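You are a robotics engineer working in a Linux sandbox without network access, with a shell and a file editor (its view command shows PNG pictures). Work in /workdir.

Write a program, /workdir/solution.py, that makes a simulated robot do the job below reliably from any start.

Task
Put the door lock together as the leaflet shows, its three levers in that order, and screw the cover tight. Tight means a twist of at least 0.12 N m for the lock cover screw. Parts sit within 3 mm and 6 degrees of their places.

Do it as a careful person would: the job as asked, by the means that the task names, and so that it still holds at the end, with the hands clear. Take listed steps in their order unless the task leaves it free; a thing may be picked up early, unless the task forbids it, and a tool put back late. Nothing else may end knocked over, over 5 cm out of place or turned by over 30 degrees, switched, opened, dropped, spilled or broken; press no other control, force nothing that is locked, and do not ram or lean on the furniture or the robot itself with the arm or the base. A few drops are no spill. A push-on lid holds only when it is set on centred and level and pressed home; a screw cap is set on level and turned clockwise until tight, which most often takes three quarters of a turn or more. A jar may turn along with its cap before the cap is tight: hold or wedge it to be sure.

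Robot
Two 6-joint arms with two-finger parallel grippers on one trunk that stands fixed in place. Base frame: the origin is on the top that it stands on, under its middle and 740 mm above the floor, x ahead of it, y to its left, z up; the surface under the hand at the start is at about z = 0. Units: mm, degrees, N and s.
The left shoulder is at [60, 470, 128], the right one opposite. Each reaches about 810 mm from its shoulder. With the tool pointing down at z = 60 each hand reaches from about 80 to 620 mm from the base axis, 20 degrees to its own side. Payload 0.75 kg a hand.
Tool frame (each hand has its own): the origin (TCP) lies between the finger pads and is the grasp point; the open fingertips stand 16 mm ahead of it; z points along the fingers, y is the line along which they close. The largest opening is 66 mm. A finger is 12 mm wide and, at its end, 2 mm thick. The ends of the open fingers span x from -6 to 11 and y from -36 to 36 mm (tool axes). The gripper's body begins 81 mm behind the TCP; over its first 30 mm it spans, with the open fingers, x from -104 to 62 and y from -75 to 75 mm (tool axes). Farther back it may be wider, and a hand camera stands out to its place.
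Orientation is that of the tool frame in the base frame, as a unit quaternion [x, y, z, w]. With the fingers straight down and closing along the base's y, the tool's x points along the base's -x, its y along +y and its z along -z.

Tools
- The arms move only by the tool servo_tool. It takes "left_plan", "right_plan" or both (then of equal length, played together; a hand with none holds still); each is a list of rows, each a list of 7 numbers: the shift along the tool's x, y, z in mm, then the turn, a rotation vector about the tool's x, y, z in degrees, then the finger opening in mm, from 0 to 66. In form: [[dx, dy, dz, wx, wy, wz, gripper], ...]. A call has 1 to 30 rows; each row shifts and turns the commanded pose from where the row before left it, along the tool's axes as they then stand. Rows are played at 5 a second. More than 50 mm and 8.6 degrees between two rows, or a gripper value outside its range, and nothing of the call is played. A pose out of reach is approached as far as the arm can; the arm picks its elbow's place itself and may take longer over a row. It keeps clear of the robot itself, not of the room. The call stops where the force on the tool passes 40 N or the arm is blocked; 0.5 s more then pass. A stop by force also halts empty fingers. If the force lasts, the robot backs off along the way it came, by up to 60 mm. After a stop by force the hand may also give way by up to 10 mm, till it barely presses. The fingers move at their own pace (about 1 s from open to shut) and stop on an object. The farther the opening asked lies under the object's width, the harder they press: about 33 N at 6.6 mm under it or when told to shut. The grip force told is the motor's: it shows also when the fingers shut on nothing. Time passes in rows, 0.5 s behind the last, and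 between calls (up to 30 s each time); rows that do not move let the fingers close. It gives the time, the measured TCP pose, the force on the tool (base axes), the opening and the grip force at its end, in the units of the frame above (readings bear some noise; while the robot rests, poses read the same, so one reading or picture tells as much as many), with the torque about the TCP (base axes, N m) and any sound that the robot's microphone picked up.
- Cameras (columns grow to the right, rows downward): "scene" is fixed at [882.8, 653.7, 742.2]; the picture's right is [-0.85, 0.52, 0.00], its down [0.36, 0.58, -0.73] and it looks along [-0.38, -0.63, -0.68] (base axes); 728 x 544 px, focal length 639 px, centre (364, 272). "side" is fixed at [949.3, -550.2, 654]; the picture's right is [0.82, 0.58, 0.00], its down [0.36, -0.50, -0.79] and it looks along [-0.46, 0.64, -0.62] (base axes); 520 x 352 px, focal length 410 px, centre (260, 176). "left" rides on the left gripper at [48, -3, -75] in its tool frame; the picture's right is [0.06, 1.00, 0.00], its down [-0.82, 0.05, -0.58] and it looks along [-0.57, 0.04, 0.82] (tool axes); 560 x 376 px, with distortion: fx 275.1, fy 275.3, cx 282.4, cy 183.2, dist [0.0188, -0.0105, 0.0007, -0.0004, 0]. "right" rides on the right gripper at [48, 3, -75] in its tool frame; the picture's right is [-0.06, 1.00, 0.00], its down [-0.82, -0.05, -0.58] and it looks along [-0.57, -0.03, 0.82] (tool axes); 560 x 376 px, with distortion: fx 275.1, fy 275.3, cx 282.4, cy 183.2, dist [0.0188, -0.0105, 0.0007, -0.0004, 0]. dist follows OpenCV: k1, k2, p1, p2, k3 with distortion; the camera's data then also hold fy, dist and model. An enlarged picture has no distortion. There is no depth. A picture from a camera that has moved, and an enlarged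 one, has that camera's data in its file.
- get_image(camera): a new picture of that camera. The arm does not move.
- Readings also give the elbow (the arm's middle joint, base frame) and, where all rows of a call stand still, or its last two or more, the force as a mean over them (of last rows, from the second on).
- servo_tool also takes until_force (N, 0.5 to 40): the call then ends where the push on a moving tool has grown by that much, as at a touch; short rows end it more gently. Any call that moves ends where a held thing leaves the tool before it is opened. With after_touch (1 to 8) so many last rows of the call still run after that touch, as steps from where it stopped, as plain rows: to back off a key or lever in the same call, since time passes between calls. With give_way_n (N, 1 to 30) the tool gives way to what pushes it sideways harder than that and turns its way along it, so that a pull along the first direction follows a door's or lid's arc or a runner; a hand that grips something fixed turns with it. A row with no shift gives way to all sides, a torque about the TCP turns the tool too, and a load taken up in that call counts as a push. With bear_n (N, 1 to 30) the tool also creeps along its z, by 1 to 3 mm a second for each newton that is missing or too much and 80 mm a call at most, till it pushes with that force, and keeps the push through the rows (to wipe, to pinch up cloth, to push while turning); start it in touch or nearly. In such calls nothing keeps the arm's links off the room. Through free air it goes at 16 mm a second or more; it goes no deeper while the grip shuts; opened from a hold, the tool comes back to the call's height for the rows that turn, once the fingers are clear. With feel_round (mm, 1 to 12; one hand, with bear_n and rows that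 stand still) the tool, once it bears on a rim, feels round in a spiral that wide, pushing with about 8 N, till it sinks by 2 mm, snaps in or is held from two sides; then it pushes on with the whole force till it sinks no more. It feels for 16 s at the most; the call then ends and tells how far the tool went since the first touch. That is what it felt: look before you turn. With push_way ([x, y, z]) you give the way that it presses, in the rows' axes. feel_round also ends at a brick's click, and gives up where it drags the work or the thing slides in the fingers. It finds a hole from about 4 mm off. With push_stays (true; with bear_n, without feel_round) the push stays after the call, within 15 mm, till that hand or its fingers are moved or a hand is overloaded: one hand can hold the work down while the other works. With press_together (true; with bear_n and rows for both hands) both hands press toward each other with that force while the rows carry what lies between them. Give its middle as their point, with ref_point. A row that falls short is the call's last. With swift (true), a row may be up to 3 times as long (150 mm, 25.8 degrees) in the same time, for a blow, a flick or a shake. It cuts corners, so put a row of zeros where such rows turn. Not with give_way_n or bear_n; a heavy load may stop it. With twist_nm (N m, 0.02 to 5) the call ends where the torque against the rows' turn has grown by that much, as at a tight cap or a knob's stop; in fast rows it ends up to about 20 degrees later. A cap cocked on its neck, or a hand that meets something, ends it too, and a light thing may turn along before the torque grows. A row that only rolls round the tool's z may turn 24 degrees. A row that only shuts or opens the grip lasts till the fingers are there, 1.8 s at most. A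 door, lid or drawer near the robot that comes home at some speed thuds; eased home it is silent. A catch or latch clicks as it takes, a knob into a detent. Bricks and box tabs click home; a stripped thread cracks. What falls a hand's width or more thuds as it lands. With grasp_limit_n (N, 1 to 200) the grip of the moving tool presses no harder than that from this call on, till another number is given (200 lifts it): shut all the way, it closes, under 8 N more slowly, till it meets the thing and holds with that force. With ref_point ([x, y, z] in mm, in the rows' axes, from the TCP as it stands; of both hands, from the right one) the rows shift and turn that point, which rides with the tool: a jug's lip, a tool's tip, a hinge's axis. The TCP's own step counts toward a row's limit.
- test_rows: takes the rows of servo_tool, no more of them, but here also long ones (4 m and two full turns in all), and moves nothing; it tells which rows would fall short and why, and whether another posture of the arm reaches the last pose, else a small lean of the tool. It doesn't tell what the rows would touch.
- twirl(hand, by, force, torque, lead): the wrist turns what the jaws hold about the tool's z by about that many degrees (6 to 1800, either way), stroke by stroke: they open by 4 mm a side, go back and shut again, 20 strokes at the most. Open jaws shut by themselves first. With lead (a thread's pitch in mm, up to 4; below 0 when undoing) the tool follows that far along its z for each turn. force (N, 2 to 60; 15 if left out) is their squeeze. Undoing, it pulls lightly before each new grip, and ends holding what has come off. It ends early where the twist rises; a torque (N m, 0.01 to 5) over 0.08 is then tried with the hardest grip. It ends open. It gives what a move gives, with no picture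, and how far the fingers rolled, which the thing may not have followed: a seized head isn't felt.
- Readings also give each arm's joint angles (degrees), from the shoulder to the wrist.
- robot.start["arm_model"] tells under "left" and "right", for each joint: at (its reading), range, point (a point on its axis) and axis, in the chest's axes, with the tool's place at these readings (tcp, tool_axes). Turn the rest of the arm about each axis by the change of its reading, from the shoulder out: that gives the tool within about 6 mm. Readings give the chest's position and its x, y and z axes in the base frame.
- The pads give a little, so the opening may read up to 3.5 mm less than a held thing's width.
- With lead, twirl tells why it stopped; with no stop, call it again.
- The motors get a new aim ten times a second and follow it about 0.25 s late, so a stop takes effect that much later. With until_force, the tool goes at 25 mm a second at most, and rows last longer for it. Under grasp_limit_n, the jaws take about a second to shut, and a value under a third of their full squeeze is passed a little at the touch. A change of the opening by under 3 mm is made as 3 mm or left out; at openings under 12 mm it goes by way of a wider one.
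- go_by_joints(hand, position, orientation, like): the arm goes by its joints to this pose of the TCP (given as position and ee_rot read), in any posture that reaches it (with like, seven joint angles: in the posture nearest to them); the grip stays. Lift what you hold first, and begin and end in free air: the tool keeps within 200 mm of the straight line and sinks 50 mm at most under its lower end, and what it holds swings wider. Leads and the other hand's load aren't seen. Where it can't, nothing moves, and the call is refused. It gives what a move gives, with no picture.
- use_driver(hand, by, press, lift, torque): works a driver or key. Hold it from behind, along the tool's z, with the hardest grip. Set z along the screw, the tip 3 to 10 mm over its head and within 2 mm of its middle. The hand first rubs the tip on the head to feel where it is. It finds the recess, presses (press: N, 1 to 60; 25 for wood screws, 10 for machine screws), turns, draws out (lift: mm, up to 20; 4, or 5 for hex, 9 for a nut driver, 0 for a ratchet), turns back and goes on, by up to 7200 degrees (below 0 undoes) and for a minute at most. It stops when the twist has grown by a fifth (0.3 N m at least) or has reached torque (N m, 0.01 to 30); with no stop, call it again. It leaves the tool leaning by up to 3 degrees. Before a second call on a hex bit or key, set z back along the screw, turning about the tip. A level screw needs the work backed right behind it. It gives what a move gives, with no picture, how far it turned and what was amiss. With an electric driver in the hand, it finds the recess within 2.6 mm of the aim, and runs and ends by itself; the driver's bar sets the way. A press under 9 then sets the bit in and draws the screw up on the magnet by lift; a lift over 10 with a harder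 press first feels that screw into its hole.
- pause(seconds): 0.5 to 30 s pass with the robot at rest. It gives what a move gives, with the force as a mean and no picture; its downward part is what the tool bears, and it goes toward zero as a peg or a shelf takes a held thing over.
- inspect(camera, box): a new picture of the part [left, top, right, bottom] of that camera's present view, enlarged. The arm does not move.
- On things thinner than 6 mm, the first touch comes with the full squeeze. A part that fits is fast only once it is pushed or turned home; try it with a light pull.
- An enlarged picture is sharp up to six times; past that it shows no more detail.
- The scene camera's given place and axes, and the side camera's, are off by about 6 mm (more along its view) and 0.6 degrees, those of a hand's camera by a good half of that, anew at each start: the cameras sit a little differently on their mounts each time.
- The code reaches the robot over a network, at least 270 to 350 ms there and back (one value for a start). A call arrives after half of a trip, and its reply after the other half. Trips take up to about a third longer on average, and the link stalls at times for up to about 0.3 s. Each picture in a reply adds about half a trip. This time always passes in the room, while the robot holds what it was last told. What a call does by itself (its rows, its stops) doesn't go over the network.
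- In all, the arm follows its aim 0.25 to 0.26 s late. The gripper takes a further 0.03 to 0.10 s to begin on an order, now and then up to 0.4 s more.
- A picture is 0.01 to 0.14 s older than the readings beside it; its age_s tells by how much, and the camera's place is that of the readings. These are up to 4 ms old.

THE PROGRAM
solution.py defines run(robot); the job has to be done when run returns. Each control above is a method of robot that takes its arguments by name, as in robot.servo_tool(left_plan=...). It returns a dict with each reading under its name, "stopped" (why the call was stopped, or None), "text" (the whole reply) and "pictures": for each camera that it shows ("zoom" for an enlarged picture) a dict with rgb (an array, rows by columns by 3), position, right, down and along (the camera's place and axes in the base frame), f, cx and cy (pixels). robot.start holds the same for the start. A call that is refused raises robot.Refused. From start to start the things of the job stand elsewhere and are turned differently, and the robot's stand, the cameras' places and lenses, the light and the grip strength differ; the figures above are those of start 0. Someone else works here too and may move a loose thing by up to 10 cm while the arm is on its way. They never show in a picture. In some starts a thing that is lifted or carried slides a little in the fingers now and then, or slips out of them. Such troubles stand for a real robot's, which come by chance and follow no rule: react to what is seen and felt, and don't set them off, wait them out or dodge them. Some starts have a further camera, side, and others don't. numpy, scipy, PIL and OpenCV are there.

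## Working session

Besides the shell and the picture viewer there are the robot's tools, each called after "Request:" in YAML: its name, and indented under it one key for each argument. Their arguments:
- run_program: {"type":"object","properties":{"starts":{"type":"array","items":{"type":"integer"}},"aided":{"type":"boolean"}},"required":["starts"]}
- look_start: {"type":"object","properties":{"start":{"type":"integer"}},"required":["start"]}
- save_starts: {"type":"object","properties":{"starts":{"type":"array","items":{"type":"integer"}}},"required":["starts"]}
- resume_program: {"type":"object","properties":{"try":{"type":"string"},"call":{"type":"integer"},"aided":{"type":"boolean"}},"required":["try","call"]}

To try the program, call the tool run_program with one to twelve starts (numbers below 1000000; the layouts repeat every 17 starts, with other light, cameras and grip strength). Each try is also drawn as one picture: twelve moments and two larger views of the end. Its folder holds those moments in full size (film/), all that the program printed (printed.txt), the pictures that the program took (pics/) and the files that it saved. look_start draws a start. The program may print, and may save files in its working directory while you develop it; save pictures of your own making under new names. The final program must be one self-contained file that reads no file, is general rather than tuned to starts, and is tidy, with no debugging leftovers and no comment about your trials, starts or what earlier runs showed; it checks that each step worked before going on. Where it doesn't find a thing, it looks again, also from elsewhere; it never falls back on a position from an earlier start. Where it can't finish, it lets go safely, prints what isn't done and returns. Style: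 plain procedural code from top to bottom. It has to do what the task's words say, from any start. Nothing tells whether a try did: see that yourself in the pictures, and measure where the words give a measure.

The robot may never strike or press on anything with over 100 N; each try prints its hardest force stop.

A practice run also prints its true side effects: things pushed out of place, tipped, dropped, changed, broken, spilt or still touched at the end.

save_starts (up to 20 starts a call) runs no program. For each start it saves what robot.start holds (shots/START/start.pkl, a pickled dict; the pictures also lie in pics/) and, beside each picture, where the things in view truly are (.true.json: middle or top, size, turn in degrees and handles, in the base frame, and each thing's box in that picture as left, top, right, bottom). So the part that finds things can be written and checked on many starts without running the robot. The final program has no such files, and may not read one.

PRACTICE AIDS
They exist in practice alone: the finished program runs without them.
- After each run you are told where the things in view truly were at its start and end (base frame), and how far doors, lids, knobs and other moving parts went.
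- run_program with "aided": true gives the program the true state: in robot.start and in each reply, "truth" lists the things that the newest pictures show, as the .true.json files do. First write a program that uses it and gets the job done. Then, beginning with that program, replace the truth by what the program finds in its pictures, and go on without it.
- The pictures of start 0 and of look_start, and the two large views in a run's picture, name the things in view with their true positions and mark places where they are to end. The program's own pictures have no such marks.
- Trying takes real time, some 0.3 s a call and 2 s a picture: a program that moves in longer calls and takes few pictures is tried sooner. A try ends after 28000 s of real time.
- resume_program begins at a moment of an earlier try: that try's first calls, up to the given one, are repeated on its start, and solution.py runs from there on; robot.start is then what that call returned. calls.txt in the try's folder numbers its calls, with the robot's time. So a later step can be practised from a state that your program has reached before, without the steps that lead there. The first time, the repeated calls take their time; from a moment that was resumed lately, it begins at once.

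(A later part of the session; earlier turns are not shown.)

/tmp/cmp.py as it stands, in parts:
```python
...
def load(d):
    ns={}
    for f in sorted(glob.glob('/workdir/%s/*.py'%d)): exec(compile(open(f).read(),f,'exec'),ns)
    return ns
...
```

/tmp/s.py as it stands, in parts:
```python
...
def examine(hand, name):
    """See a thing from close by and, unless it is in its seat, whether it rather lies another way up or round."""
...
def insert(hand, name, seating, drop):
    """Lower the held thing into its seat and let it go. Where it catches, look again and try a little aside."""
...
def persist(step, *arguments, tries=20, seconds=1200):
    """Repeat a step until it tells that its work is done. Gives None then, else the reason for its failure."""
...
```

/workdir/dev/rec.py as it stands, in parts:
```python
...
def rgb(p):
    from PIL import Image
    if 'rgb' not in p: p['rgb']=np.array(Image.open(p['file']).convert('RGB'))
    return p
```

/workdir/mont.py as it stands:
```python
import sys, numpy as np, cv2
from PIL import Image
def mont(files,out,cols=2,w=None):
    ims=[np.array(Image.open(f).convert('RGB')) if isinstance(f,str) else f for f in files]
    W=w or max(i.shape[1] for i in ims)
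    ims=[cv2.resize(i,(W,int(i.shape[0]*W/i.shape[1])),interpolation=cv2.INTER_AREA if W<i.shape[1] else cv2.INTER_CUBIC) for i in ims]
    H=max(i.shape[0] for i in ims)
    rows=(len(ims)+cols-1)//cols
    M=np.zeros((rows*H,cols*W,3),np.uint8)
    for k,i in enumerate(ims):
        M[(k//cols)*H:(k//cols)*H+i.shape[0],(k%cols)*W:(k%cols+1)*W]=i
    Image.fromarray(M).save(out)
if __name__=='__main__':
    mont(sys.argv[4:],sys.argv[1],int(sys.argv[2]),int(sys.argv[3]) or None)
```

View /tmp/m.png

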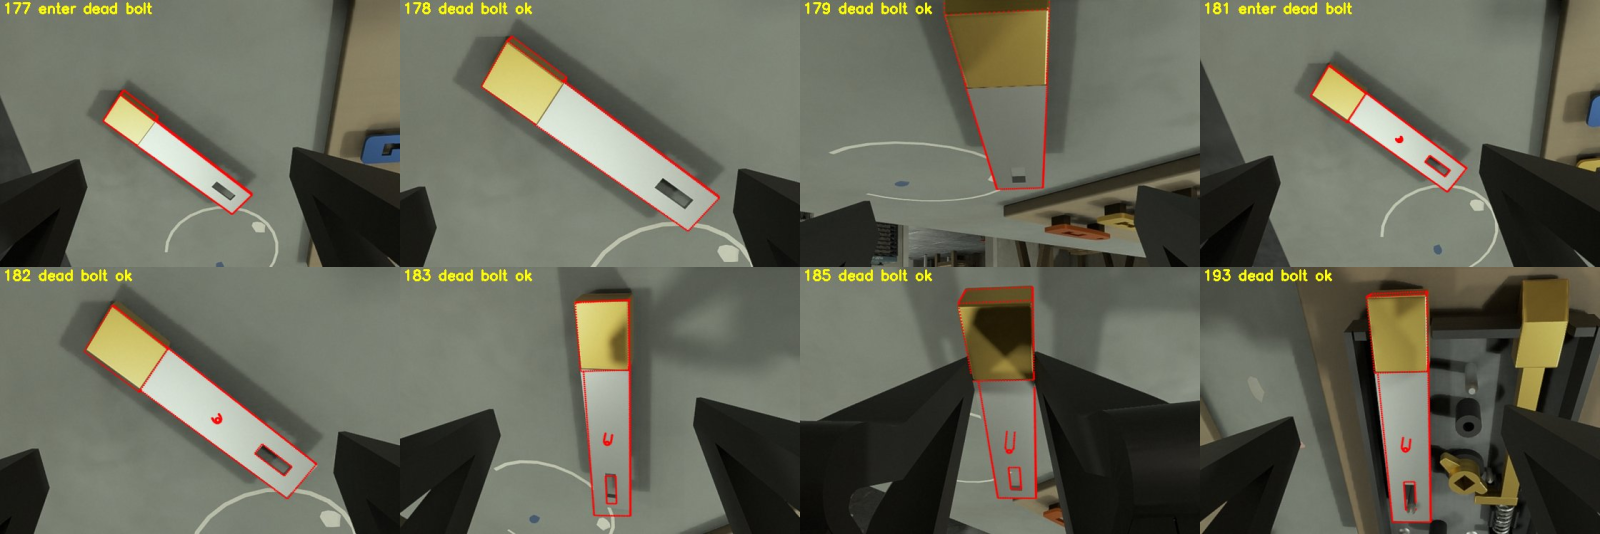

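```bash
cd /workdir && cat src/20_solids.py src/30_models.py
```

```text
# ---------------------------------------------------------------- shapes as convex solids and their edges


def prism(outline, z0, z1):
    return np.array([(x, y, z) for z in (z0, z1) for x, y in outline], float)


def box(x0, x1, y0, y1, z0, z1):
    return prism([(x0, y0), (x1, y0), (x1, y1), (x0, y1)], z0, z1)


def circle(x, y, r, n=24):
    return [(x + r * np.cos(a), y + r * np.sin(a)) for a in np.arange(n) * 2 * np.pi / n]


def lathe(x, y, *rings, n=24):
    """A convex round body from (radius, height) pairs."""
    return np.array([(*p, z) for r, z in rings for p in circle(x, y, r, n)])


def rod(x, y, r, z0, z1):
    return lathe(x, y, (r, z0), (r, z1))


def rim(outline, z, side=1):
    """The outline of a hole or mark on a level face."""
    return np.array([(x, y, z) for x, y in outline], float), UP * side


def planes_of(points):
    equations = ConvexHull(points).equations
    return equations[np.unique(equations.round(4), axis=0, return_index=True)[1]]


def depth_in(solids, points):
    """How deep each point lies in the union of the solids; below zero outside."""
    return np.max([-(points @ s[:, :3].T + s[:, 3]).max(-1) for s in solids], axis=0)


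def shape(bodies, rims=(), spacing=1.5):
    """Solids, and samples along every edge that can show in a picture."""
    corners = np.vstack(list(bodies) + [points for points, _ in rims])
    lines, base = [], 0
    for body in bodies:
        hull = ConvexHull(body)
        for i, adjoining in enumerate(hull.neighbors):
            for k, j in enumerate(adjoining):
                a, b = hull.equations[i, :3], hull.equations[j, :3]
                if i < j and a @ b < 0.9998:
                    lines.append((*(np.delete(hull.simplices[i], k) + base), a, b, True))
        base += len(body)
    for points, normal in rims:
        lines += [(base + i, base + (i + 1) % len(points), normal, normal, False) for i in range(len(points))]
        base += len(points)
    samples = []
    for i, j, a, b, solid in lines:
        n = max(1, round(norm(corners[j] - corners[i]) / spacing))
        samples += [(i, j, (k + 0.5) / n, a, b, solid) for k in range(n)]
    i, j, part, a, b, solid = (np.array(column) for column in zip(*samples))
    along = corners[j] - corners[i]
    points = corners[i] + along * part[:, None]
    weight = norm(along, axis=1) / np.maximum(1, np.round(norm(along, axis=1) / spacing))
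    solids = [planes_of(body) for body in bodies]
    ways = np.radians(np.arange(16) * 22.5 + 11)[:, None, None]
    probes = points + 0.1 * (np.cos(ways) * a + np.sin(ways) * np.cross(unit(along), a))
    filled = sum(depth_in(solids, ring) > 0 for ring in probes)
    smooth = solid & ((a * b).sum(1) > 0.85)
    keep = ~solid | (smooth & (filled <= 8)) | (~smooth & (filled != 8) & (filled < 15))
    edges = dict(points=points, along=unit(along), a=a, b=b, smooth=smooth, weight=weight, i=i, j=j, part=part)
    balls = [(body.mean(0), norm(body - body.mean(0), axis=1).max()) for body in bodies]
    return dict({key: value[keep] for key, value in edges.items()}, solids=solids, balls=balls, corners=corners,
                bodies=bodies, boxes=[(body.min(0), body.max(0)) for body in bodies],
                skin=np.vstack([points[keep], corners]))


def apart(one, one_pose, two, two_pose, far=30.0):
    """The gap between two placed models, below zero where they overlap, and no more than far."""
    relative = inv(one_pose) @ two_pose
    for model, other, T in ((one, two, relative), (two, one, inv(relative))):
        points = apply(T, other["skin"])
        low, high = model["corners"].min(0), model["corners"].max(0)
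        points = points[((points > low - max(far, 0)) & (points < high + max(far, 0))).all(1)]
        for planes, (low, high) in zip(model["solids"], model["boxes"]) if len(points) else ():
            close = points[((points > low - max(far, 0)) & (points < high + max(far, 0))).all(1)]
            if len(close):
                far = min(far, (close @ planes[:, :3].T + planes[:, 3]).max(1).min())
    return far


def hidden(model, points, eye, grown=-0.06):
    """Which points the model hides from the eye; all in the model's frame."""
    rays = eye - points
    lengths = np.maximum((rays * rays).sum(1), 1e-9)
    out = np.zeros(len(points), bool)
    for planes, (middle, radius) in zip(model["solids"], model["balls"]):
        t = np.clip(((middle - points) * rays).sum(1) / lengths, 0, 1)
        close = np.flatnonzero(~out & (norm(points + t[:, None] * rays - middle, axis=1) < radius + max(grown, 0)))
        if len(close):
            rate = rays[close] @ planes[:, :3].T
            rate[np.abs(rate) < 1e-9] = 1e-9
            t = (grown - points[close] @ planes[:, :3].T - planes[:, 3]) / rate
            out[close] = np.where(rate < 0, t, 0).max(1).clip(0) < np.where(rate > 0, t, 1).min(1).clip(None, 1)
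    return out

# ---------------------------------------------------------------- the things of the job

FLOOR, WALL, PITCH = 28.0, 43.6, 3.385
SCREW_HOLES = [(-32, 2), (54, -12)]
PINS = [(-52, 2), (20, -26)]
BODY = box(-108, 59, -75, 75, -160, -97)
PAGE = shift(0, -96, 0) @ rx(60.6)    # the leaflet's sloping front


def mirrored(half):
    return half + [(x, -y) for x, y in half[::-1]]


def oblong(x0, x1, y0, y1):
    return [(x0, y0), (x1, y0), (x1, y1), (x0, y1)]


def case_shape():
    bodies = [box(-95, 95, -70, 70, 3.9, 23.5), box(-73, 73, -47, 47, 23.5, FLOOR), rod(2, 2, 10.5, FLOOR, 32.6),
              lathe(5.5, 15.5, (1.55, FLOOR), (1.55, 36.3), (0.95, 37.8)), box(52.1, 56.1, 20, 34, FLOOR, 40.3)]
    bodies += [box(*plan, FLOOR, WALL) for plan in ((-73, 73, -47, -44), (-73, 73, 44, 47), (70, 73, -47, 47))]
    bodies += [box(-73, -70, *span, FLOOR, WALL) for span in ((35.9, 47), (-14.2, 18.2), (-47, -37.9))]
    bodies += [box(8, 15.2, y, y + 3, FLOOR, 32.5) for y in (19.5, 31.5)]
    bodies += [box(30, 46, y, y + 2, FLOOR, 33.5) for y in (19.3, 32.9)]
    bodies += [rod(x, y, 5.7, FLOOR, 43.8) for x, y in SCREW_HOLES]
    bodies += [lathe(x, y, (2.45, FLOOR), (2.45, 47.6), (1.3, 50)) for x, y in PINS]
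    return shape(bodies, [rim(circle(x, y, 2.1), 43.8) for x, y in SCREW_HOLES] + [rim(circle(2, 2, 7.3), 32.6)])


def latch_shape():
    profile = [(-54, 0), (-26, 0), (-26, 12.2), (-42.8, 12.2), (-54, 2.1)]
    head = np.array([(x, y, z) for y in (-8, 8) for x, z in profile])
    return shape([head, box(-27, 49, -4.05, 4.05, 0, 9.3), box(48, 54, -18, 5, 0, 9)], spacing=1)


def bolt_shape():
    return shape([box(-58, -30.5, -10.9, 10.9, 0, 12.5), box(-31.5, 58, -11.05, 11.05, 0, 3),
                  lathe(4.1, 0, (1.8, 1), (1.8, 12.8), (0.95, 15))], [rim(oblong(30, 49, -2.9, 2.9), 3)], spacing=1)


def lever_shape(gate):
    nose = [(25 + 8.1 * np.cos(a), 8.1 * np.sin(a)) for a in np.radians([90, 60, 30, 1])]
    outline = mirrored([(-33, 6.4), (-31.9, 9), (-29.3, 10.1), (5.1, 10.1)] + nose)
    sides = [[(-20.15, 4.35 * s), (-13.85, 4.35 * s), (-13.85, gate + 2 * s), (-4.15, gate + 2 * s), (-4.15, 4.35 * s),
              (2.15, 4.35 * s)][::s] for s in (1, -1)]
    marks = [rim(mark, z, side) for mark in (sides[0] + sides[1], circle(25, 0, 2.85)) for z, side in ((3, 1), (0, -1))]
    return shape([prism(outline, 0, 3)], marks, spacing=1)


def follower_shape():
    arms = mirrored([(16, 1.5), (15.2, 2.1), (6, 4.2), (-6, 4.2), (-15.2, 2.1), (-16, 1.5)])
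    square = oblong(-3.85, 3.85, -3.85, 3.85)
    return shape([rod(0, 0, 8.05, 5.1, 15.2), rod(0, 0, 7.05, 0, 6), prism(arms, 5.4, 10.25)],
                 [rim(square, 15.2), rim(square, 0, -1)], spacing=0.7)


def spring_shape(turns=8, radius=4.25, wire=0.65):
    """A cylinder as an obstacle, and the outline of the coiled wire as edges."""
    model = shape([apply(ry(90), rod(0, 0, 5, -14, 14))])
    part = np.linspace(-0.5, 0.5, int(turns * 24))
    phase = 2 * np.pi * turns * part
    out = np.column_stack([0 * phase, np.cos(phase), np.sin(phase)])
    line = out * radius + np.outer(part, (turns * PITCH, 0, 0))
    along = unit(np.gradient(line, axis=0))
    normals = [np.concatenate([np.cos(a) * out + np.sin(a) * np.cross(along, out)
                               for a in np.radians(np.arange(12) * 30 + k)]) for k in (0, -15, 15)]
    count = len(normals[0])
    return dict(model, points=np.tile(line, (12, 1)) + wire * normals[0], along=np.tile(along, (12, 1)),
                a=normals[1], b=normals[2], smooth=np.ones(count, bool), weight=np.full(count, 1.1), balls=[],
                run=np.tile(line[:, 0], 12), clarity=0.72)


def cover_shape():
    outline = [(x * a, y * b) for x, y in ((73, 44.1), (72.1, 46.2), (70.1, 47.1)) for a in (1, -1) for b in (1, -1)]
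    holes = [rim(circle(x, y, 2.83), 2.4) for x, y in SCREW_HOLES + PINS]
    model = shape([prism(outline, 0, 2.4), rod(2, 2, 11.1, 1, 14)], holes + [rim(circle(2, 2, 5.95), 14)])
    return dict(model, weight=model["weight"] * np.where(model["i"] < len(np.vstack(model["bodies"])), 1, 2.5))


def screw_shape():
    return shape([lathe(0, 0, (4.5, 9.9), (4.5, 13), (3.5, 14)), lathe(0, 0, (1.5, 0), (2.3, 1.15), (2.3, 10.4))],
                 [rim(circle(0, 0, 2.95), 14)], spacing=0.5)


def oval(r):
    ring = np.array(circle(0, 0, 1, 28))
    return np.sign(ring) * np.abs(ring) ** 0.75 * (r, 0.935 * r)


def driver_shape():
    grip = [(13.3, 54.7), (16.6, 64.6), (17.2, 76), (17.2, 88), (15.7, 91), (12, 93.3), (6, 94.6), (1, 95)]
    bodies = [np.array([(x, y, z) for r, z in rings for x, y in oval(r)])
              for rings in (grip, [(12.8, 43.7), (14.1, 45.2), (13.3, 54.7)])]
    return shape(bodies + [lathe(0, 0, (0.6, 0), (3, 5), (3, 45))], [rim(oval(17.3), 87.5)], spacing=1)


def board_shape(bodies, rims):
    """Both boards have one outline, so what stands on them counts for more."""
    model = shape([box(-105, 105, -135, 135, 0, 9)] + bodies, rims, spacing=2)
    return dict(model, weight=model["weight"] * np.where(model["i"] < 8, 0.6, 1.6))


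def parts_board_shape():
    bodies = [rod(55, -30, 12, 1, 13.5)] + [box(-66, -40, y - 3, y + 3, 1, 17) for y in (-15, -60, -105)]
    bodies += [box(x - 4, x + 4, 33.3, 46.7, 1, 17) for x in (-45, 45)]
    bodies += [box(45, 65, y, y + 7, 1, 11) for y in (-107, -90)]
    return board_shape(bodies, [rim(circle(55, -30, 7.5), 13.5)])


def tool_board_shape():
    bodies = [box(-85, 5, 60, 90, 1, 25), box(35, 85, 50, 100, 1, 45)]
    bodies += [box(x - 4, x + 4, -95, -25, 1, 17) for x in (-50, 50)]
    return board_shape(bodies, [rim(circle(x, 75, 2.8), 25) for x in (-65, -15)])


def leaflet_shape():
    """A stand whose sloping front is all that shows plainly, with the outlines of its lowest pictures."""
    pictures = [((-178, 71.5), (-109, 57.5), (-122, 11.5), (-192, 26)),
                ((-58.5, 87.5), (25.5, 68.5), (9.5, 12), (-76, 30)),
                ((79.5, 80), (173, 80), (173, 11), (79.5, 11)),
                ((90.5, 68.5), (161, 68.5), (161, 23), (90.5, 23))]
    stand = np.array([(x, y, z) for x in (-210, 210) for y, z in ((-96, 0), (96, 0), (53.5, 265))], float)
    marks = [(apply(PAGE, prism(outline, 0.5, 0.5)[:4]), PAGE[:3, 2]) for outline in pictures]
    model = shape([stand], marks, spacing=4)
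    in_front = (model["a"][:, 1] < -0.5) | (model["b"][:, 1] < -0.5)
    return dict(model, weight=model["weight"] * np.where(in_front, 1, 0.01))


@functools.cache
def fingers(width):
    """Both fingers in the frame between their tips."""
    w = width / 2
    finger = np.array([(x, w + y, 0) for x in (-5, 5) for y in (0, 1.62)]
                      + [(x, w + y, -46) for x in (-21.5, 14) for y in (4.62, 22.6)])
    model = shape([finger, finger * (1, -1, 1)], spacing=0.6)
    low = model["points"][:, 2] > -41
    model.update({key: model[key][low] for key in ("points", "along", "a", "b", "smooth", "weight")})
    return model


@functools.cache
def gripper(width):
    """The fingers, their roots, the space that the body behind them may take, and its camera."""
    w = width / 2
    root = np.array([(x, w + y, -46) for x in (-21.5, 14) for y in (4.62, 22.6)]
                    + [(x, w + y, -97) for x in (-42, 26) for y in (4, 42)])
    camera = box(34, 62, -22, 22, -100, -82)
    return shape(fingers(width)["bodies"] + [root, root * (1, -1, 1), BODY, camera], spacing=2.5)


@functools.cache
def silhouette(width, own):
    """What a hand hides from its own camera, or from another."""
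    body = [] if own else [box(-45, 30, -75, 75, -160, -97), box(-108, 62, -20, 20, -160, -90)]
    return dict(shape(gripper(width)["bodies"][:4] + body, spacing=20), margin=0.5)


FURNITURE = ["case", "parts board", "tool board", "leaflet"]
LEVERS = ["brass lever", "blued lever", "copper lever"]
GATES = (0, 2.2, -2.2)
SCREWS = ["first screw", "second screw"]
MODELS = {"case": case_shape(), "latch": latch_shape(), "follower": follower_shape(), "spring": spring_shape(),
          "dead bolt": bolt_shape(), "cover": cover_shape(), "driver": driver_shape(), "leaflet": leaflet_shape(),
          "parts board": parts_board_shape(), "tool board": tool_board_shape(),
          **dict(zip(LEVERS, map(lever_shape, GATES))), **dict.fromkeys(SCREWS, screw_shape())}
LONG_COIL = spring_shape(13)
MIDDLES = {name: (model["corners"].min(0) + model["corners"].max(0)) / 2 for name, model in MODELS.items()}
SIZES = {name: norm(model["corners"] - MIDDLES[name], axis=1).max() for name, model in MODELS.items()}


def dots(xs, ys, z):
    return np.array([(x, y, z) for x in np.atleast_1d(xs) for y in np.atleast_1d(ys)], float)


def fence(x, y, z):
    return np.vstack([dots(np.linspace(-x, x, 5), (-y, y), z), dots((-x, x), np.linspace(-y, y, 5)[1:-1], z)])


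# The colours that a thing shows at points on and around it.
BOARD_PAINT = [("wood", np.vstack([fence(96, 126, 9), fence(50, 65, 9)])), ("grey", fence(117, 147, 0))]
PAINT = {
    "case": [("wood", fence(86, 61, 23.5)), ("grey", fence(58, 34, FLOOR))],
    "parts board": BOARD_PAINT, "tool board": BOARD_PAINT,
    "leaflet": [("grey", dots(np.linspace(-190, 190, 5), -110, 0))],
    "driver": [("brass", dots((-4, 4), (-4, 4), 92)), ("grey", dots((-4, 4), (-4, 4), 70)),
               ("brass", dots((-4, 4), 0, 47))],
    "cover": [("brass", dots((-4, 8), (-4, 8), 14)), ("grey", fence(64, 38, 2.4))],
    "latch": [("brass", dots(np.arange(-45, 52, 8), 0, 6)), ("not brass", dots((-15, 10, 35), (-16, 16), 5))],
    "dead bolt": [("brass", dots((-52, -37), (-6, 0, 6), 8)), ("grey", dots((-14, -4, 14, 24, 54), (-6, 6), 3))],
    "follower": [("brass", np.vstack([dots((-11, -5, 5, 11), 0, 8), dots(0, (-5, 5), 8)])),
                 ("not brass", fence(21, 19, 8))],
    "spring": [("steel", dots((-10, -5, 0, 5, 10), 0, 0))],
    **dict.fromkeys(SCREWS, [("steel", np.vstack([dots(0, 0, z) for z in (1, 3, 5, 7, 9)]
                                                 + [dots((-2, 2), (-2, 2), 12)]))]),
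    **{name: [(colour, np.vstack([dots((-28, -24, 7, 12, 17), (-4, 4), 1.5),
                                  dots((-11, -7), (-7, 7, -gate or 5), 1.5)])),
              ("not " + colour, np.vstack([dots((-20, 0, 20), (-17, 17), 1.5), dots((-11, -7), gate, 1.5)]))]
       for name, colour, gate in zip(LEVERS, ("brass", "blue", "copper"), GATES)}}


def tilts(rolls, pitches=(0,)):
    return [ry(pitch) @ rx(roll) for roll in rolls for pitch in pitches]


# The likely and the less likely ways in which a thing may lie.
ATTITUDES = {
    "latch": (tilts([0]), tilts(range(0, 360, 45), (-12, 0, 12))),
    "dead bolt": (tilts([0]), tilts((0, 22, -22, 45, -45, 90, -90, 180), (-12, 0, 12))),
    "follower": (tilts([0, 180]), tilts(range(0, 360, 30), (0, 25, 50, 80))),
    "spring": (tilts(range(0, 360, 90)), tilts(range(0, 360, 90), (20, 45, 90))),
    "cover": (tilts([0]), tilts((-9, 0, 9), (-9, 0, 9))),
    **dict.fromkeys(SCREWS, (tilts([76, 180]), tilts((0, 30, 55, 100, 125, 150)))),
    **dict.fromkeys(LEVERS, (tilts([0]), tilts(range(0, 360, 45), (-14, 0, 14)))),
    "driver": ([rx(98) @ rz(spin) for spin in (0, 90)], tilts((70, 85, 110, 125, 180))),
    **dict.fromkeys(FURNITURE, (tilts([0]),))}
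```

```bash
cd /workdir && cat src/45_search.py src/72_find.py
```

```text
# ---------------------------------------------------------------- searching a level plane


def ramp(values, low, high):
    return np.clip((values - low) / (high - low), 0, 1)


def suits(colour, flat):
    """How well each cell of a flattened picture goes with a colour, from 0 to 1."""
    if colour.startswith("not "):
        return 1 - suits(colour[4:], flat)
    light, red, yellow = np.moveaxis(flat["tone"], -1, 0)
    copper = ramp(red - 0.3 * yellow, 0.1, 0.2)
    if colour == "steel":
        wide, narrow = (cv2.getStructuringElement(cv2.MORPH_ELLIPSE, (2 * round(mm / flat["grain"]) + 1,) * 2)
                        for mm in (1.8, 0.9))
        glitter = cv2.morphologyEx(np.ascontiguousarray(light), cv2.MORPH_TOPHAT, wide) * ramp(-yellow, -0.3, -0.2)
        return cv2.morphologyEx(ramp(glitter, 0.03, 0.15), cv2.MORPH_CLOSE, narrow)
    return {"brass": ramp(yellow, 0.3, 0.46) * (1 - copper), "copper": copper, "blue": ramp(-yellow, 0.12, 0.26),
            "wood": ramp(yellow, 0.07, 0.15) * ramp(-yellow, -0.48, -0.36),
            "grey": ramp(-np.abs(yellow), -0.15, -0.07)}[colour]


def fill_hull(image, cells, value):
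    cv2.fillConvexPoly(image, cv2.convexHull(cells.round().astype(np.int32)), value)


def cover_up(mask, view, model, T):
    for body in model["bodies"]:
        fill_hull(mask, project(view, apply(T, body)).clip(-9000, 9000), 0)


def open_sight(view, others=()):
    """1 where the picture is covered neither by the hands nor by these placed models."""
    mask = np.ones(view["rgb"].shape[:2], np.float32)
    for model, T in [(model, view["pose"] @ pose) for model, pose in view["blinds"]] + list(others):
        cover_up(mask, view, model, T)
    return cv2.erode(mask, np.ones((5, 5)))


def flatten(view, middle, reach, grain, others=()):
    """The picture laid onto the level plane through middle."""
    n = int(reach / grain)
    steps = np.arange(-n, n + 1) * grain
    x, y = np.meshgrid(middle[0] + steps, middle[1] + steps)
    pixels = project(view, np.stack([x, y, np.full_like(x, middle[2])], -1))
    blur = 0.4 * grain * scale_at(view, middle)
    tone = sample(cv2.GaussianBlur(view["tone"], (0, 0), max(blur, 0.3)), pixels)
    valid = inside(view, pixels) & (sample(open_sight(view, others), pixels) > 0.99)
    valid = cv2.erode(valid.astype(np.uint8), np.ones((3, 3))) > 0
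    return dict(view=view, middle=np.asarray(middle, float), n=n, grain=grain, tone=tone, valid=valid)


def edge_maps(flat):
    """How clear an edge each cell holds, in eight directions."""
    gx, gy = (cv2.Sobel(flat["tone"], cv2.CV_32F, k, 1 - k, scale=0.25) for k in (1, 0))
    xx, xy, yy = ((a * b).sum(2) for a, b in ((gx, gx), (gx, gy), (gy, gy)))
    power, way = np.hypot(xx - yy, 2 * xy), np.arctan2(2 * xy, xx - yy)
    clear = power / (power + 0.13 ** 2) * flat["valid"]
    maps = np.array([cv2.GaussianBlur(cv2.dilate(clear * np.cos(way - k * np.pi / 4).clip(0) ** 2, np.ones((2, 2))),
                                      (0, 0), 0.7) for k in range(8)], np.float32)
    maps -= 0.6 * np.array([cv2.blur(m, (9, 9)) for m in maps])
    maps[:, ~flat["valid"]] = 0.08
    return maps


def cells_of(flat, points):
    eye = flat["view"]["pose"][:3, 3]
    cast = eye + (points - eye) * ((flat["middle"][2] - eye[2]) / (points[:, 2:] - eye[2]))
    return (cast[:, :2] - flat["middle"][:2]) / flat["grain"] + flat["n"]


def sweep(flat, name, poses, reach, keep=4, edges=True):
    """Slide a thing over the plane in each of the poses, scoring edges and colours; the best (score, pose) pairs."""
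    model, r = MODELS[name], int(reach / flat["grain"])
    maps = list(edge_maps(flat)) if edges else []
    maps += [np.where(flat["valid"], suits(colour, flat), 0.3 * edges) for colour, _ in PAINT[name]]
    maps = np.pad(np.array(maps, np.float32), ((0, 0), (r, r), (r, r)), constant_values=0.08)
    eye, found = flat["view"]["pose"][:3, 3], []
    for T in poses:
        groups = [(np.full(len(points), 8 * edges + k), cells_of(flat, apply(T, points)), 0.5 / len(PAINT[name]))
                  for k, (_, points) in enumerate(PAINT[name])]
        if edges:
            local_eye = apply(inv(T), eye)
            seen = facing(model, local_eye)
            total = np.cumsum(model["weight"][seen])
            seen = seen[np.unique(np.searchsorted(total, (np.arange(220) + 0.5) / 220 * total[-1]))]
            seen = seen[~hidden(model, model["points"][seen], local_eye)]
            cells = cells_of(flat, apply(T, model["points"][seen]))
            dx, dy = (cells_of(flat, apply(T, model["points"][seen] + 0.1 * model["along"][seen])) - cells).T
            groups.append((np.round(np.arctan2(dx, -dy) / (np.pi / 8)).astype(int) % 8, cells + 0.5, 1))
        score = np.zeros((2 * r + 1, 2 * r + 1), np.float32)
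        for layers, cells, share in groups:
            part = np.zeros_like(score)
            for k, (i, j) in zip(layers.tolist(), cells.round().astype(int).clip(0, 2 * flat["n"]).tolist()):
                part += maps[k, j:j + 2 * r + 1, i:i + 2 * r + 1]
            score += part * (share / max(len(layers), 1))
        for _ in range(keep if not edges else 2):
            _, best, _, (i, j) = cv2.minMaxLoc(score)
            found.append((best, shift((i - r) * flat["grain"], (j - r) * flat["grain"], 0) @ T))
            cv2.circle(score, (i, j), 6, -9, -1)
    return distinct(found, keep, 5 * flat["grain"], 14 if edges else 360)


def distinct(found, keep, mm, degrees):
    out = []
    for item in sorted(found, key=lambda item: -item[0]):
        if not any(norm(item[1][:3, 3] - other[1][:3, 3]) < mm and near(item[1], other[1], mm, degrees)
                   for other in out):
            out.append(item)
            if len(out) == keep:
                break
    return out


def painted(name, T, view):
    """How well the picture's colours go with a thing at T, from 0 to 1."""
    if name in SCREWS:
        return 1.0
    flat, shares = flatten(view, apply(T, MIDDLES[name]), 1.3 * SIZES[name] + 15, max(SIZES[name] / 60, 0.45)), []
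    for colour, points in PAINT[name]:
        points = apply(T, points)[inside(view, project(view, apply(T, points)))]
        if len(points):
            shares.append(sample(suits(colour, flat), cells_of(flat, points)).mean())
    return float(np.mean(shares)) if shares else 0.0


def gleam(name, T, view):
    """How well a screw's outline at T holds the glitter around it, from 0 to 1."""
    flat = flatten(view, apply(T, MIDDLES[name]), 20, 0.3)
    mask = np.zeros(flat["valid"].shape, np.uint8)
    for body in MODELS[name]["bodies"]:
        fill_hull(mask, cells_of(flat, apply(T, body)), 1)
    away, glitter = 0.3 * cv2.distanceTransform(1 - mask, cv2.DIST_L2, 3), suits("steel", flat) * flat["valid"]
    area = max((mask * flat["valid"]).sum(), 0.6 * mask.sum(), 1)
    return float(np.clip((glitter[away == 0].sum() - glitter[(away > 0.7) & (away < 6)].sum()) / area, 0, 1))
# ---------------------------------------------------------------- finding things

SURE, LIKELY = 0.68, {"leaflet": 0.42, "parts board": 0.36, "tool board": 0.36, "case": 0.45}
HEIGHTS = {"case": 25, "parts board": 9, "tool board": 9, "leaflet": 0}


def lying(name, point, attitude, yaw):
    """A thing in this attitude with its middle over the point."""
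    if name in HEIGHTS:
        return shift(*point[:2], 0) @ rz(yaw)
    return shift(*point) @ rz(yaw) @ attitude @ shift(*-MIDDLES[name])


def known_parts(name):
    """The placed models of the things that may be mistaken for this one."""
    return [(MODELS[other], place(other)) for other in things()
            if other not in FURNITURE[:3] and name not in chain(other) and not (closed() and other in PARTS[:8])]


def riders_of(name, T):
    return [(MODELS[other], T @ state[other]) for other in things() if carrier[other] == name]


def spots(name, view, middle, reach):
    """Places within reach of middle that look most like the thing, the best first."""
    if name == "leaflet":
        return [np.array([middle[0], y, 0]) for y in (0, 80, -80, 160, -160)]
    middle, grain = np.r_[middle[:2], HEIGHTS.get(name, 13)], float(np.clip(SIZES[name] / 20, 1.2, 6))
    flat = flatten(view, middle, reach + SIZES[name], grain, known_parts(name))
    poses = [lying(name, middle, ATTITUDES[name][0][0], yaw) for yaw in range(0, 360, 20 if name in SCREWS else 10)]
    found = sweep(flat, name, poses, reach, 40, False)
    points = [(score, shift(*apply(T, MIDDLES[name])[:2], middle[2])) for score, T in found]
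    points = [T[:3, 3] for _, T in distinct(points, 10 if SIZES[name] < 16 else 6, 8 + 0.3 * SIZES[name], 1)]
    higher = [on_plane(view, project(view, point), 50 if closed() else 36) for point in points]
    return [high if name not in HEIGHTS and over("case", high) else low for low, high in zip(points, higher)]


def height_of(name, T):
    """How far a thing at T is above the bench, the furniture or the closed case."""
    grounds = [other for other in FURNITURE[:3] + ["cover"] * closed() if other in state]
    return room(MODELS[name], T, [(MODELS[other], place(other), radius_of(other)) for other in grounds])


def rested(name, T, eye):
    """T slid down the line of sight until the thing rests."""
    ray = unit(apply(T, MIDDLES[name]) - eye)
    T = shift(*ray * (60 - corners_of(name, T)[:, 2].min()) / ray[2]) @ T
    for _ in range(9):
        T = shift(*ray * height_of(name, T)) @ T
    return T


def rated(name, view, T, spread, prior):
    """Fit a thing from T: its score, pose and information."""
    share, length, T, info = fit_thing(name, T, view, prior, spread, neighbours(name, T), T)
    boundless = dict(view, blinds=[], centre=view["centre"] + 5000, size=view["size"] + 10000)
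    full = edge_geometry(MODELS[name], T, boundless, showing(MODELS[name], T, boundless, riders_of(name, T)))[3].sum()
    score = share * (0.4 + 0.6 * painted(name, T, view)) * min(1, 0.3 + length / max(full, 1))
    if SIZES[name] < 16:
        score -= 0.12 * (over("case", T[:3, 3]) and not closed())
        score -= any(apart(MODELS[name], T, *other, 0) < -2.5 for other in known_parts(name))
    return score, T, info


def first_spread(name, resting):
    return np.array((25, 25, 0.2, 0.05, 0.05, 8) if name in FURNITURE else (8, 8, 1 if resting else 4, 15, 15, 15))


def search(name, view, point, attitudes):
    """The best fit of a thing near the point, in any of these attitudes and at any turn."""
    size, eye = SIZES[name], view["pose"][:3, 3]
    grain, reach = float(np.clip(size / 36, 0.45, 3.5)), min(8 + 0.35 * size, 45)
    flat = flatten(view, point, 1.15 * size + reach, grain, known_parts(name))
    yaws = np.arange(76, 105, 4) if name == "leaflet" else np.arange(0, 360, max(np.degrees(3 * grain / size), 4))
    if name == "case" and closed():
        yaws = yaws[np.abs(wrap(yaws - heading(place(name)[:3, 0]))) < 80]
    poses = [lying(name, point, attitude, yaw) for attitude in attitudes for yaw in yaws]
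    loose, firm = (np.diag(1.0 / first_spread(name, resting) ** 2) for resting in (False, True))
    starts = [T if name in HEIGHTS else rested(name, T, eye)
              for _, T in sweep(flat, name, poses, reach, 14 if name in SCREWS else 6)]
    best = max((rated(name, view, T, 2 * grain, loose) for T in starts), key=lambda item: item[0])
    resting = best if name in HEIGHTS else rated(name, view, rested(name, best[1], eye), grain, firm)
    return resting if resting[0] > best[0] - 0.08 or height_of(name, best[1]) < -2 else best


def find_with(name, camera, middle, reach):
    """Look for a thing around middle with one camera, and enter it if it is there."""
    size, results = SIZES[name], []
    border = np.r_[middle[:2], HEIGHTS.get(name, 13)] + fence(reach, reach, 0)
    wide = zoom(camera, border, size if name == "leaflet" else size / 2)
    points = [point for point in spots(name, wide, middle, reach)
              if not any(norm(point[:2] - other[:2]) < 12 for other in now["mistaken"].get(name, []))]
    for point in points:
        view = wide if name == "leaflet" else zoom(camera, point, 14 + 1.35 * size)
        results.append((*search(name, view, point, ATTITUDES[name][0]), view, point))
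        if results[-1][0] > SURE:
            break
    results.sort(key=lambda item: -item[0])
    for *_, view, point in results[:3]:
        if len(ATTITUDES[name]) > 1 and max(item[0] for item in results) < SURE:
            results.append((*search(name, view, point, ATTITUDES[name][1]), view, point))
    score, T, info, view, _ = max(results, key=lambda item: item[0], default=(0,) * 5)
    if score < LIKELY.get(name, 0.55):
        return False
    enter(name, view, T, info)
    return True


def enter(name, view, T, info):
    """Take a thing to be where a search found it. The brass lever is the same either way up."""
    if name == "brass lever" and T[2, 2] < 0:
        T = T @ shift(0, 0, 3) @ rx(180)
    believe(name, T, first_spread(name, False))
    accept(name, view, T, info)


def zones_for(name):
    """The middles of the bench's parts, beginning where the thing is expected."""
    if name == "leaflet":
        return [np.array([180, 0, 0])]
    side = 0 if name == "case" else 1 if name in ("tool board", "driver", "cover", *SCREWS) else -1
    zones = np.vstack([dots(475, (-540, -270, 0, 300, 580), 0), dots(250, (-340, 380), 0)])
    return sorted(zones, key=lambda zone: norm(zone[:2] - (475, 280 * side)))


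def fixed_cameras():
    return [camera for camera in now["lenses"] if camera not in HANDS]


def find_from_afar(name, zones):
    return any(find_with(name, camera, middle, 190) for middle in zones for camera in fixed_cameras())
```

```bash
cd /workdir && cp -r src src_040 && cat dev/shadow.py dev/rec.py; grep -n "def support" -A22 src/40_fit.py; grep -n "def fit_thing" -A22 src/40_fit.py; ls -d src_0*
```

```text
"""shadow.py RUN_startS [steps]: the old code (SRC) replays a try; new observe/examine are tried on the same views."""
import sys,os,copy; sys.path.insert(0,'/workdir/dev')
os.environ.setdefault('SRC','src_029')
import load as O
from load import *
N={}
for f in sorted(glob.glob('/workdir/src/*.py')): exec(compile(open(f).read(),f,'exec'),N)
import pickle
TABLES=('state','slots','carrier','shoulder','joints','opening','command','bias','doubt')
class Stop(BaseException): pass
class Replay:
    def __init__(s,d): s.L=rec.load(d); s.i=0; s.start=s.L[0][2]
    def __getattr__(s,name):
        def call(**k):
            s.i+=1
            if s.i>=len(s.L): raise Stop('end')
            n,kw,r,_=s.L[s.i]
            if n!=name or (n=='inspect' and (kw['camera']!=k['camera'] or np.abs(np.subtract(kw['box'],k['box'])).max()>3)): raise Stop('out of step at %d'%s.i)
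            r=dict(r,pictures={c:dict(p) for c,p in r['pictures'].items()})
            if n=='inspect': rec.rgb(r['pictures']['zoom'])
            if 'truth' in r: s.truth=r['truth']
            return r
        return call
def sync():
    for t in TABLES: N[t].clear(); N[t].update(copy.deepcopy(getattr(O,t)))
    N['now'].clear(); N['now'].update(copy.deepcopy({k:v for k,v in O.now.items() if k not in('robot','reading')}),reading=O.now['reading'],hemmed=set())
def flat_of(T): return np.r_[T[:3,3],heading(T[:3,0]),angle(T[:3,2],UP)]
def se(M,name):
    return M['gap'](N['SEATS'][name],inv(M['place']('case'))@M['place'](name)) if name not in('spring','follower') else min((gap(N['SEATS'][name]@a,inv(M['place']('case'))@M['place'](name)) for a in ALIKE[name]),key=lambda g:norm(g[3:]))
_obs=O.observe; flag={}
def observe(name,view,*a):
    caller=[sys._getframe(k).f_code.co_name for k in (1,2,3)]
    t=O.now['reading']['time_s']
    if caller==['look_at','insist','bring_in']:
        sync(); v=dict(view); N['zoom']=lambda *a: v; scores=[]
        r0=N.setdefault('rated0',N['rated']); 
        def rated(*a): r=r0(*a); scores.append(round(r[0],2)); return r
        N['rated']=rated
        try: N['examine'](view['camera'],name); new=N['place'](name)
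        except N['Trouble'] as e: new=None
        ok=_obs(name,view,*a)
        ch=new is not None and ok and not near(new,O.place(name),2,8)
        print(run,t,'EXAMINE',name,ok,scores[:4],max(scores[4:],default=''),'CHANGED %s -> %s'%(flat_of(O.place(name)),flat_of(new)) if ch else '',flush=True)
        return ok
    if name in N['PLAY'] and O.carrier[name]=='case' and view['camera'] in HANDS:
        sync(); v=dict(view); ok2=N['observe'](name,v,*a); ok=_obs(name,view,*a)
        A,B=se(vars(O),name),se(N,name)
        print(run,t,'SEAT',name,ok,ok2,A,*(('NEW',B) if np.abs(A-B).max()>1 else ()),flush=True); return ok
    return _obs(name,view,*a)
O.observe=observe
for run in sys.argv[1:]:
    R=Replay('/workdir/runs/'+run)
    for k in eval(os.environ.get('K','range(1,11)')):
        try: a,b,n=pickle.load(open('/workdir/runs/%s/cp_%d.pkl'%(run,k),'rb'))
        except Exception: break
        O.now.clear(); O.now.update(a,robot=R); R.i=n
        for t in TABLES: getattr(O,t).clear(); getattr(O,t).update(b[t])
        try: O.persist(*O.STEPS[k][1:],tries=4)
        except Stop as e: print(run,k,e)
"""Development only: records all calls of a try, and loads them again with their pictures."""
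import pickle,glob,os,time
import numpy as np
class Rec:
    def __init__(s,robot):
        s._r=robot; s.start=robot.start; s.Refused=robot.Refused; s._f=open('log.pkl','wb'); s._put('start',{},robot.start); s.tag=None; s.n=0
    def _put(s,name,k,r):
        r=dict(r); r['pictures']={c:{a:b for a,b in p.items() if a!='rgb'} for c,p in r.get('pictures',{}).items()}
        pickle.dump((name,k,r,getattr(s,'tag',None) if name!='start' else None),s._f); s._f.flush()
    def __getattr__(s,name):
        if name.startswith('_'): raise AttributeError(name)
        def call(**k):
            s.n+=1; r=getattr(s._r,name)(**k); s._put(name,k,r); return r
        return call
def load(d):
    L=[]
    with open(d+'/log.pkl','rb') as f:
        while True:
            try: L.append(pickle.load(f))
            except (EOFError,pickle.UnpicklingError): break
    files=sorted(glob.glob(d+'/pics/*.png'),key=lambda f:int(os.path.basename(f).split('_')[0]))
    for n,k,r,t in L:
        for c,p in r['pictures'].items():
            f=[x for x in files if x.endswith('_'+c+'.png')]
            if f: p['file']=f[0]; files.remove(f[0])
    return L
def rgb(p):
    from PIL import Image
    if 'rgb' not in p: p['rgb']=np.array(Image.open(p['file']).convert('RGB'))
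    return p
112:def support(model, T, view, others=(), slack=1.3):
113-    """The share of the visible edges that the picture confirms, and their length in pixels."""
114-    _, length, confirmed = evidence(model, T, view, others, slack)
115-    return float(length @ confirmed / max(length.sum(), 1e-9)), float(length.sum())
116-
117-
118-def stiffness(mm, degrees):
119-    return np.diag(1 / np.r_[np.ones(3) * mm, np.ones(3) * degrees] ** 2)
120-
121-
122-def fit(model, T, view, prior, spread, others=(), anchor=None):
123-    """Draw the model onto the view's edges. spread is the first search width in mm; prior ties T to anchor.
124-
125-    Returns the pose and the information that the picture holds about it."""
126-    anchor = T if anchor is None else anchor
127-    scale = scale_at(view, T[:3, 3])
128-    widths = [max(spread * scale, 1.0)]
129-    while widths[-1] > 1.0:
130-        widths.append(max(widths[-1] / 1.6, 1.0))
131-    checked = None
132-    for width in widths + [1.0]:
133-        if checked is None or not near(T, checked, 1.0, 2.0):
134-            checked, visible = T, showing(model, T, view, others)
166:def fit_thing(name, T, view, prior, spread, others, anchor):
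167-    """Fit a thing from T: the support and edge length found, its pose and the information about it."""
168-    if name == "spring":
169-        return fit_coil(T, view, prior, spread, others, anchor)
170-    T, info = fit(MODELS[name], T, view, prior, spread, others, anchor)
171-    share, length = support(MODELS[name], T, view, others)
172-    return (0.8 * share + 0.55 * gleam(name, T, view) if name in SCREWS else share), length, T, info
src_028
src_029
src_033
src_035
src_036
src_036b
src_037
src_039
src_040
```

```bash
cd /workdir && mkdir -p ex && cat > dev/dump_examine.py <<'EOF'
"""dump_examine.py RUN_startS...: replay (SRC = that run's source) and save state + view at every examine."""
import sys,os,copy; sys.path.insert(0,'/workdir/dev')
import load as O
from load import *
import pickle
TABLES=('state','slots','carrier','shoulder','joints','opening','command','bias','doubt')
class Stop(BaseException): pass
class Replay:
    def __init__(s,d): s.L=rec.load(d); s.i=0; s.start=s.L[0][2]; s.truth=[]
    def __getattr__(s,name):
        def call(**k):
            s.i+=1
            if s.i>=len(s.L): raise Stop('end')
            n,kw,r,_=s.L[s.i]
            if n!=name or (n=='inspect' and (kw['camera']!=k['camera'] or np.abs(np.subtract(kw['box'],k['box'])).max()>3)): raise Stop('out of step at %d'%s.i)
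            r=dict(r,pictures={c:dict(p) for c,p in r['pictures'].items()})
            if n=='inspect': rec.rgb(r['pictures']['zoom'])
            if 'truth' in r: s.truth=r['truth']
            return r
        return call
_obs=O.observe
def observe(name,view,*a):
    if [sys._getframe(k).f_code.co_name for k in (1,2,3)]==['look_at','insist','examine']:
        t=O.now['reading']['time_s']
        pickle.dump((name,view,{k:v for k,v in O.now.items() if k!='robot'},{t:getattr(O,t) for t in TABLES},R.truth),open('/workdir/ex/%s_%s_%04d.pkl'%(name.replace(' ',''),run,t),'wb'))
        if k!=4 or not os.environ.get('ALL'): raise Stop('ok')
    return _obs(name,view,*a)
O.observe=observe
for run in sys.argv[1:]:
    R=Replay('/workdir/runs/'+run)
    for k in eval(os.environ.get('K','(4,)')):
        try: a,b,n=pickle.load(open('/workdir/runs/%s/cp_%d.pkl'%(run,k),'rb'))
        except Exception: break
        O.now.clear(); O.now.update(a,robot=R); R.i=n
        for t in TABLES: getattr(O,t).clear(); getattr(O,t).update(b[t])
        try: O.persist(*O.STEPS[k][1:],tries=20)
        except Stop as e: print(run,k,e,flush=True)
EOF
export OMP_NUM_THREADS=1 OPENBLAS_NUM_THREADS=1
(ALL=1 SRC=src_040 python dev/dump_examine.py $(cd runs; ls -d 040_*) > /tmp/d1.txt 2>&1 &
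(ALL=1 SRC=src_037 python dev/dump_examine.py $(cd runs; ls -d 037_*); ALL=1 SRC=src_036 python dev/dump_examine.py $(cd runs; ls -d 036_*)) > /tmp/d2.txt 2>&1; wait); cat /tmp/d1.txt /tmp/d2.txt | tail -30; ls ex | wc -l
```

```text
040_start247 4 out of step at 295
040_start248 4 out of step at 293
040_start249 4 out of step at 304
67
```

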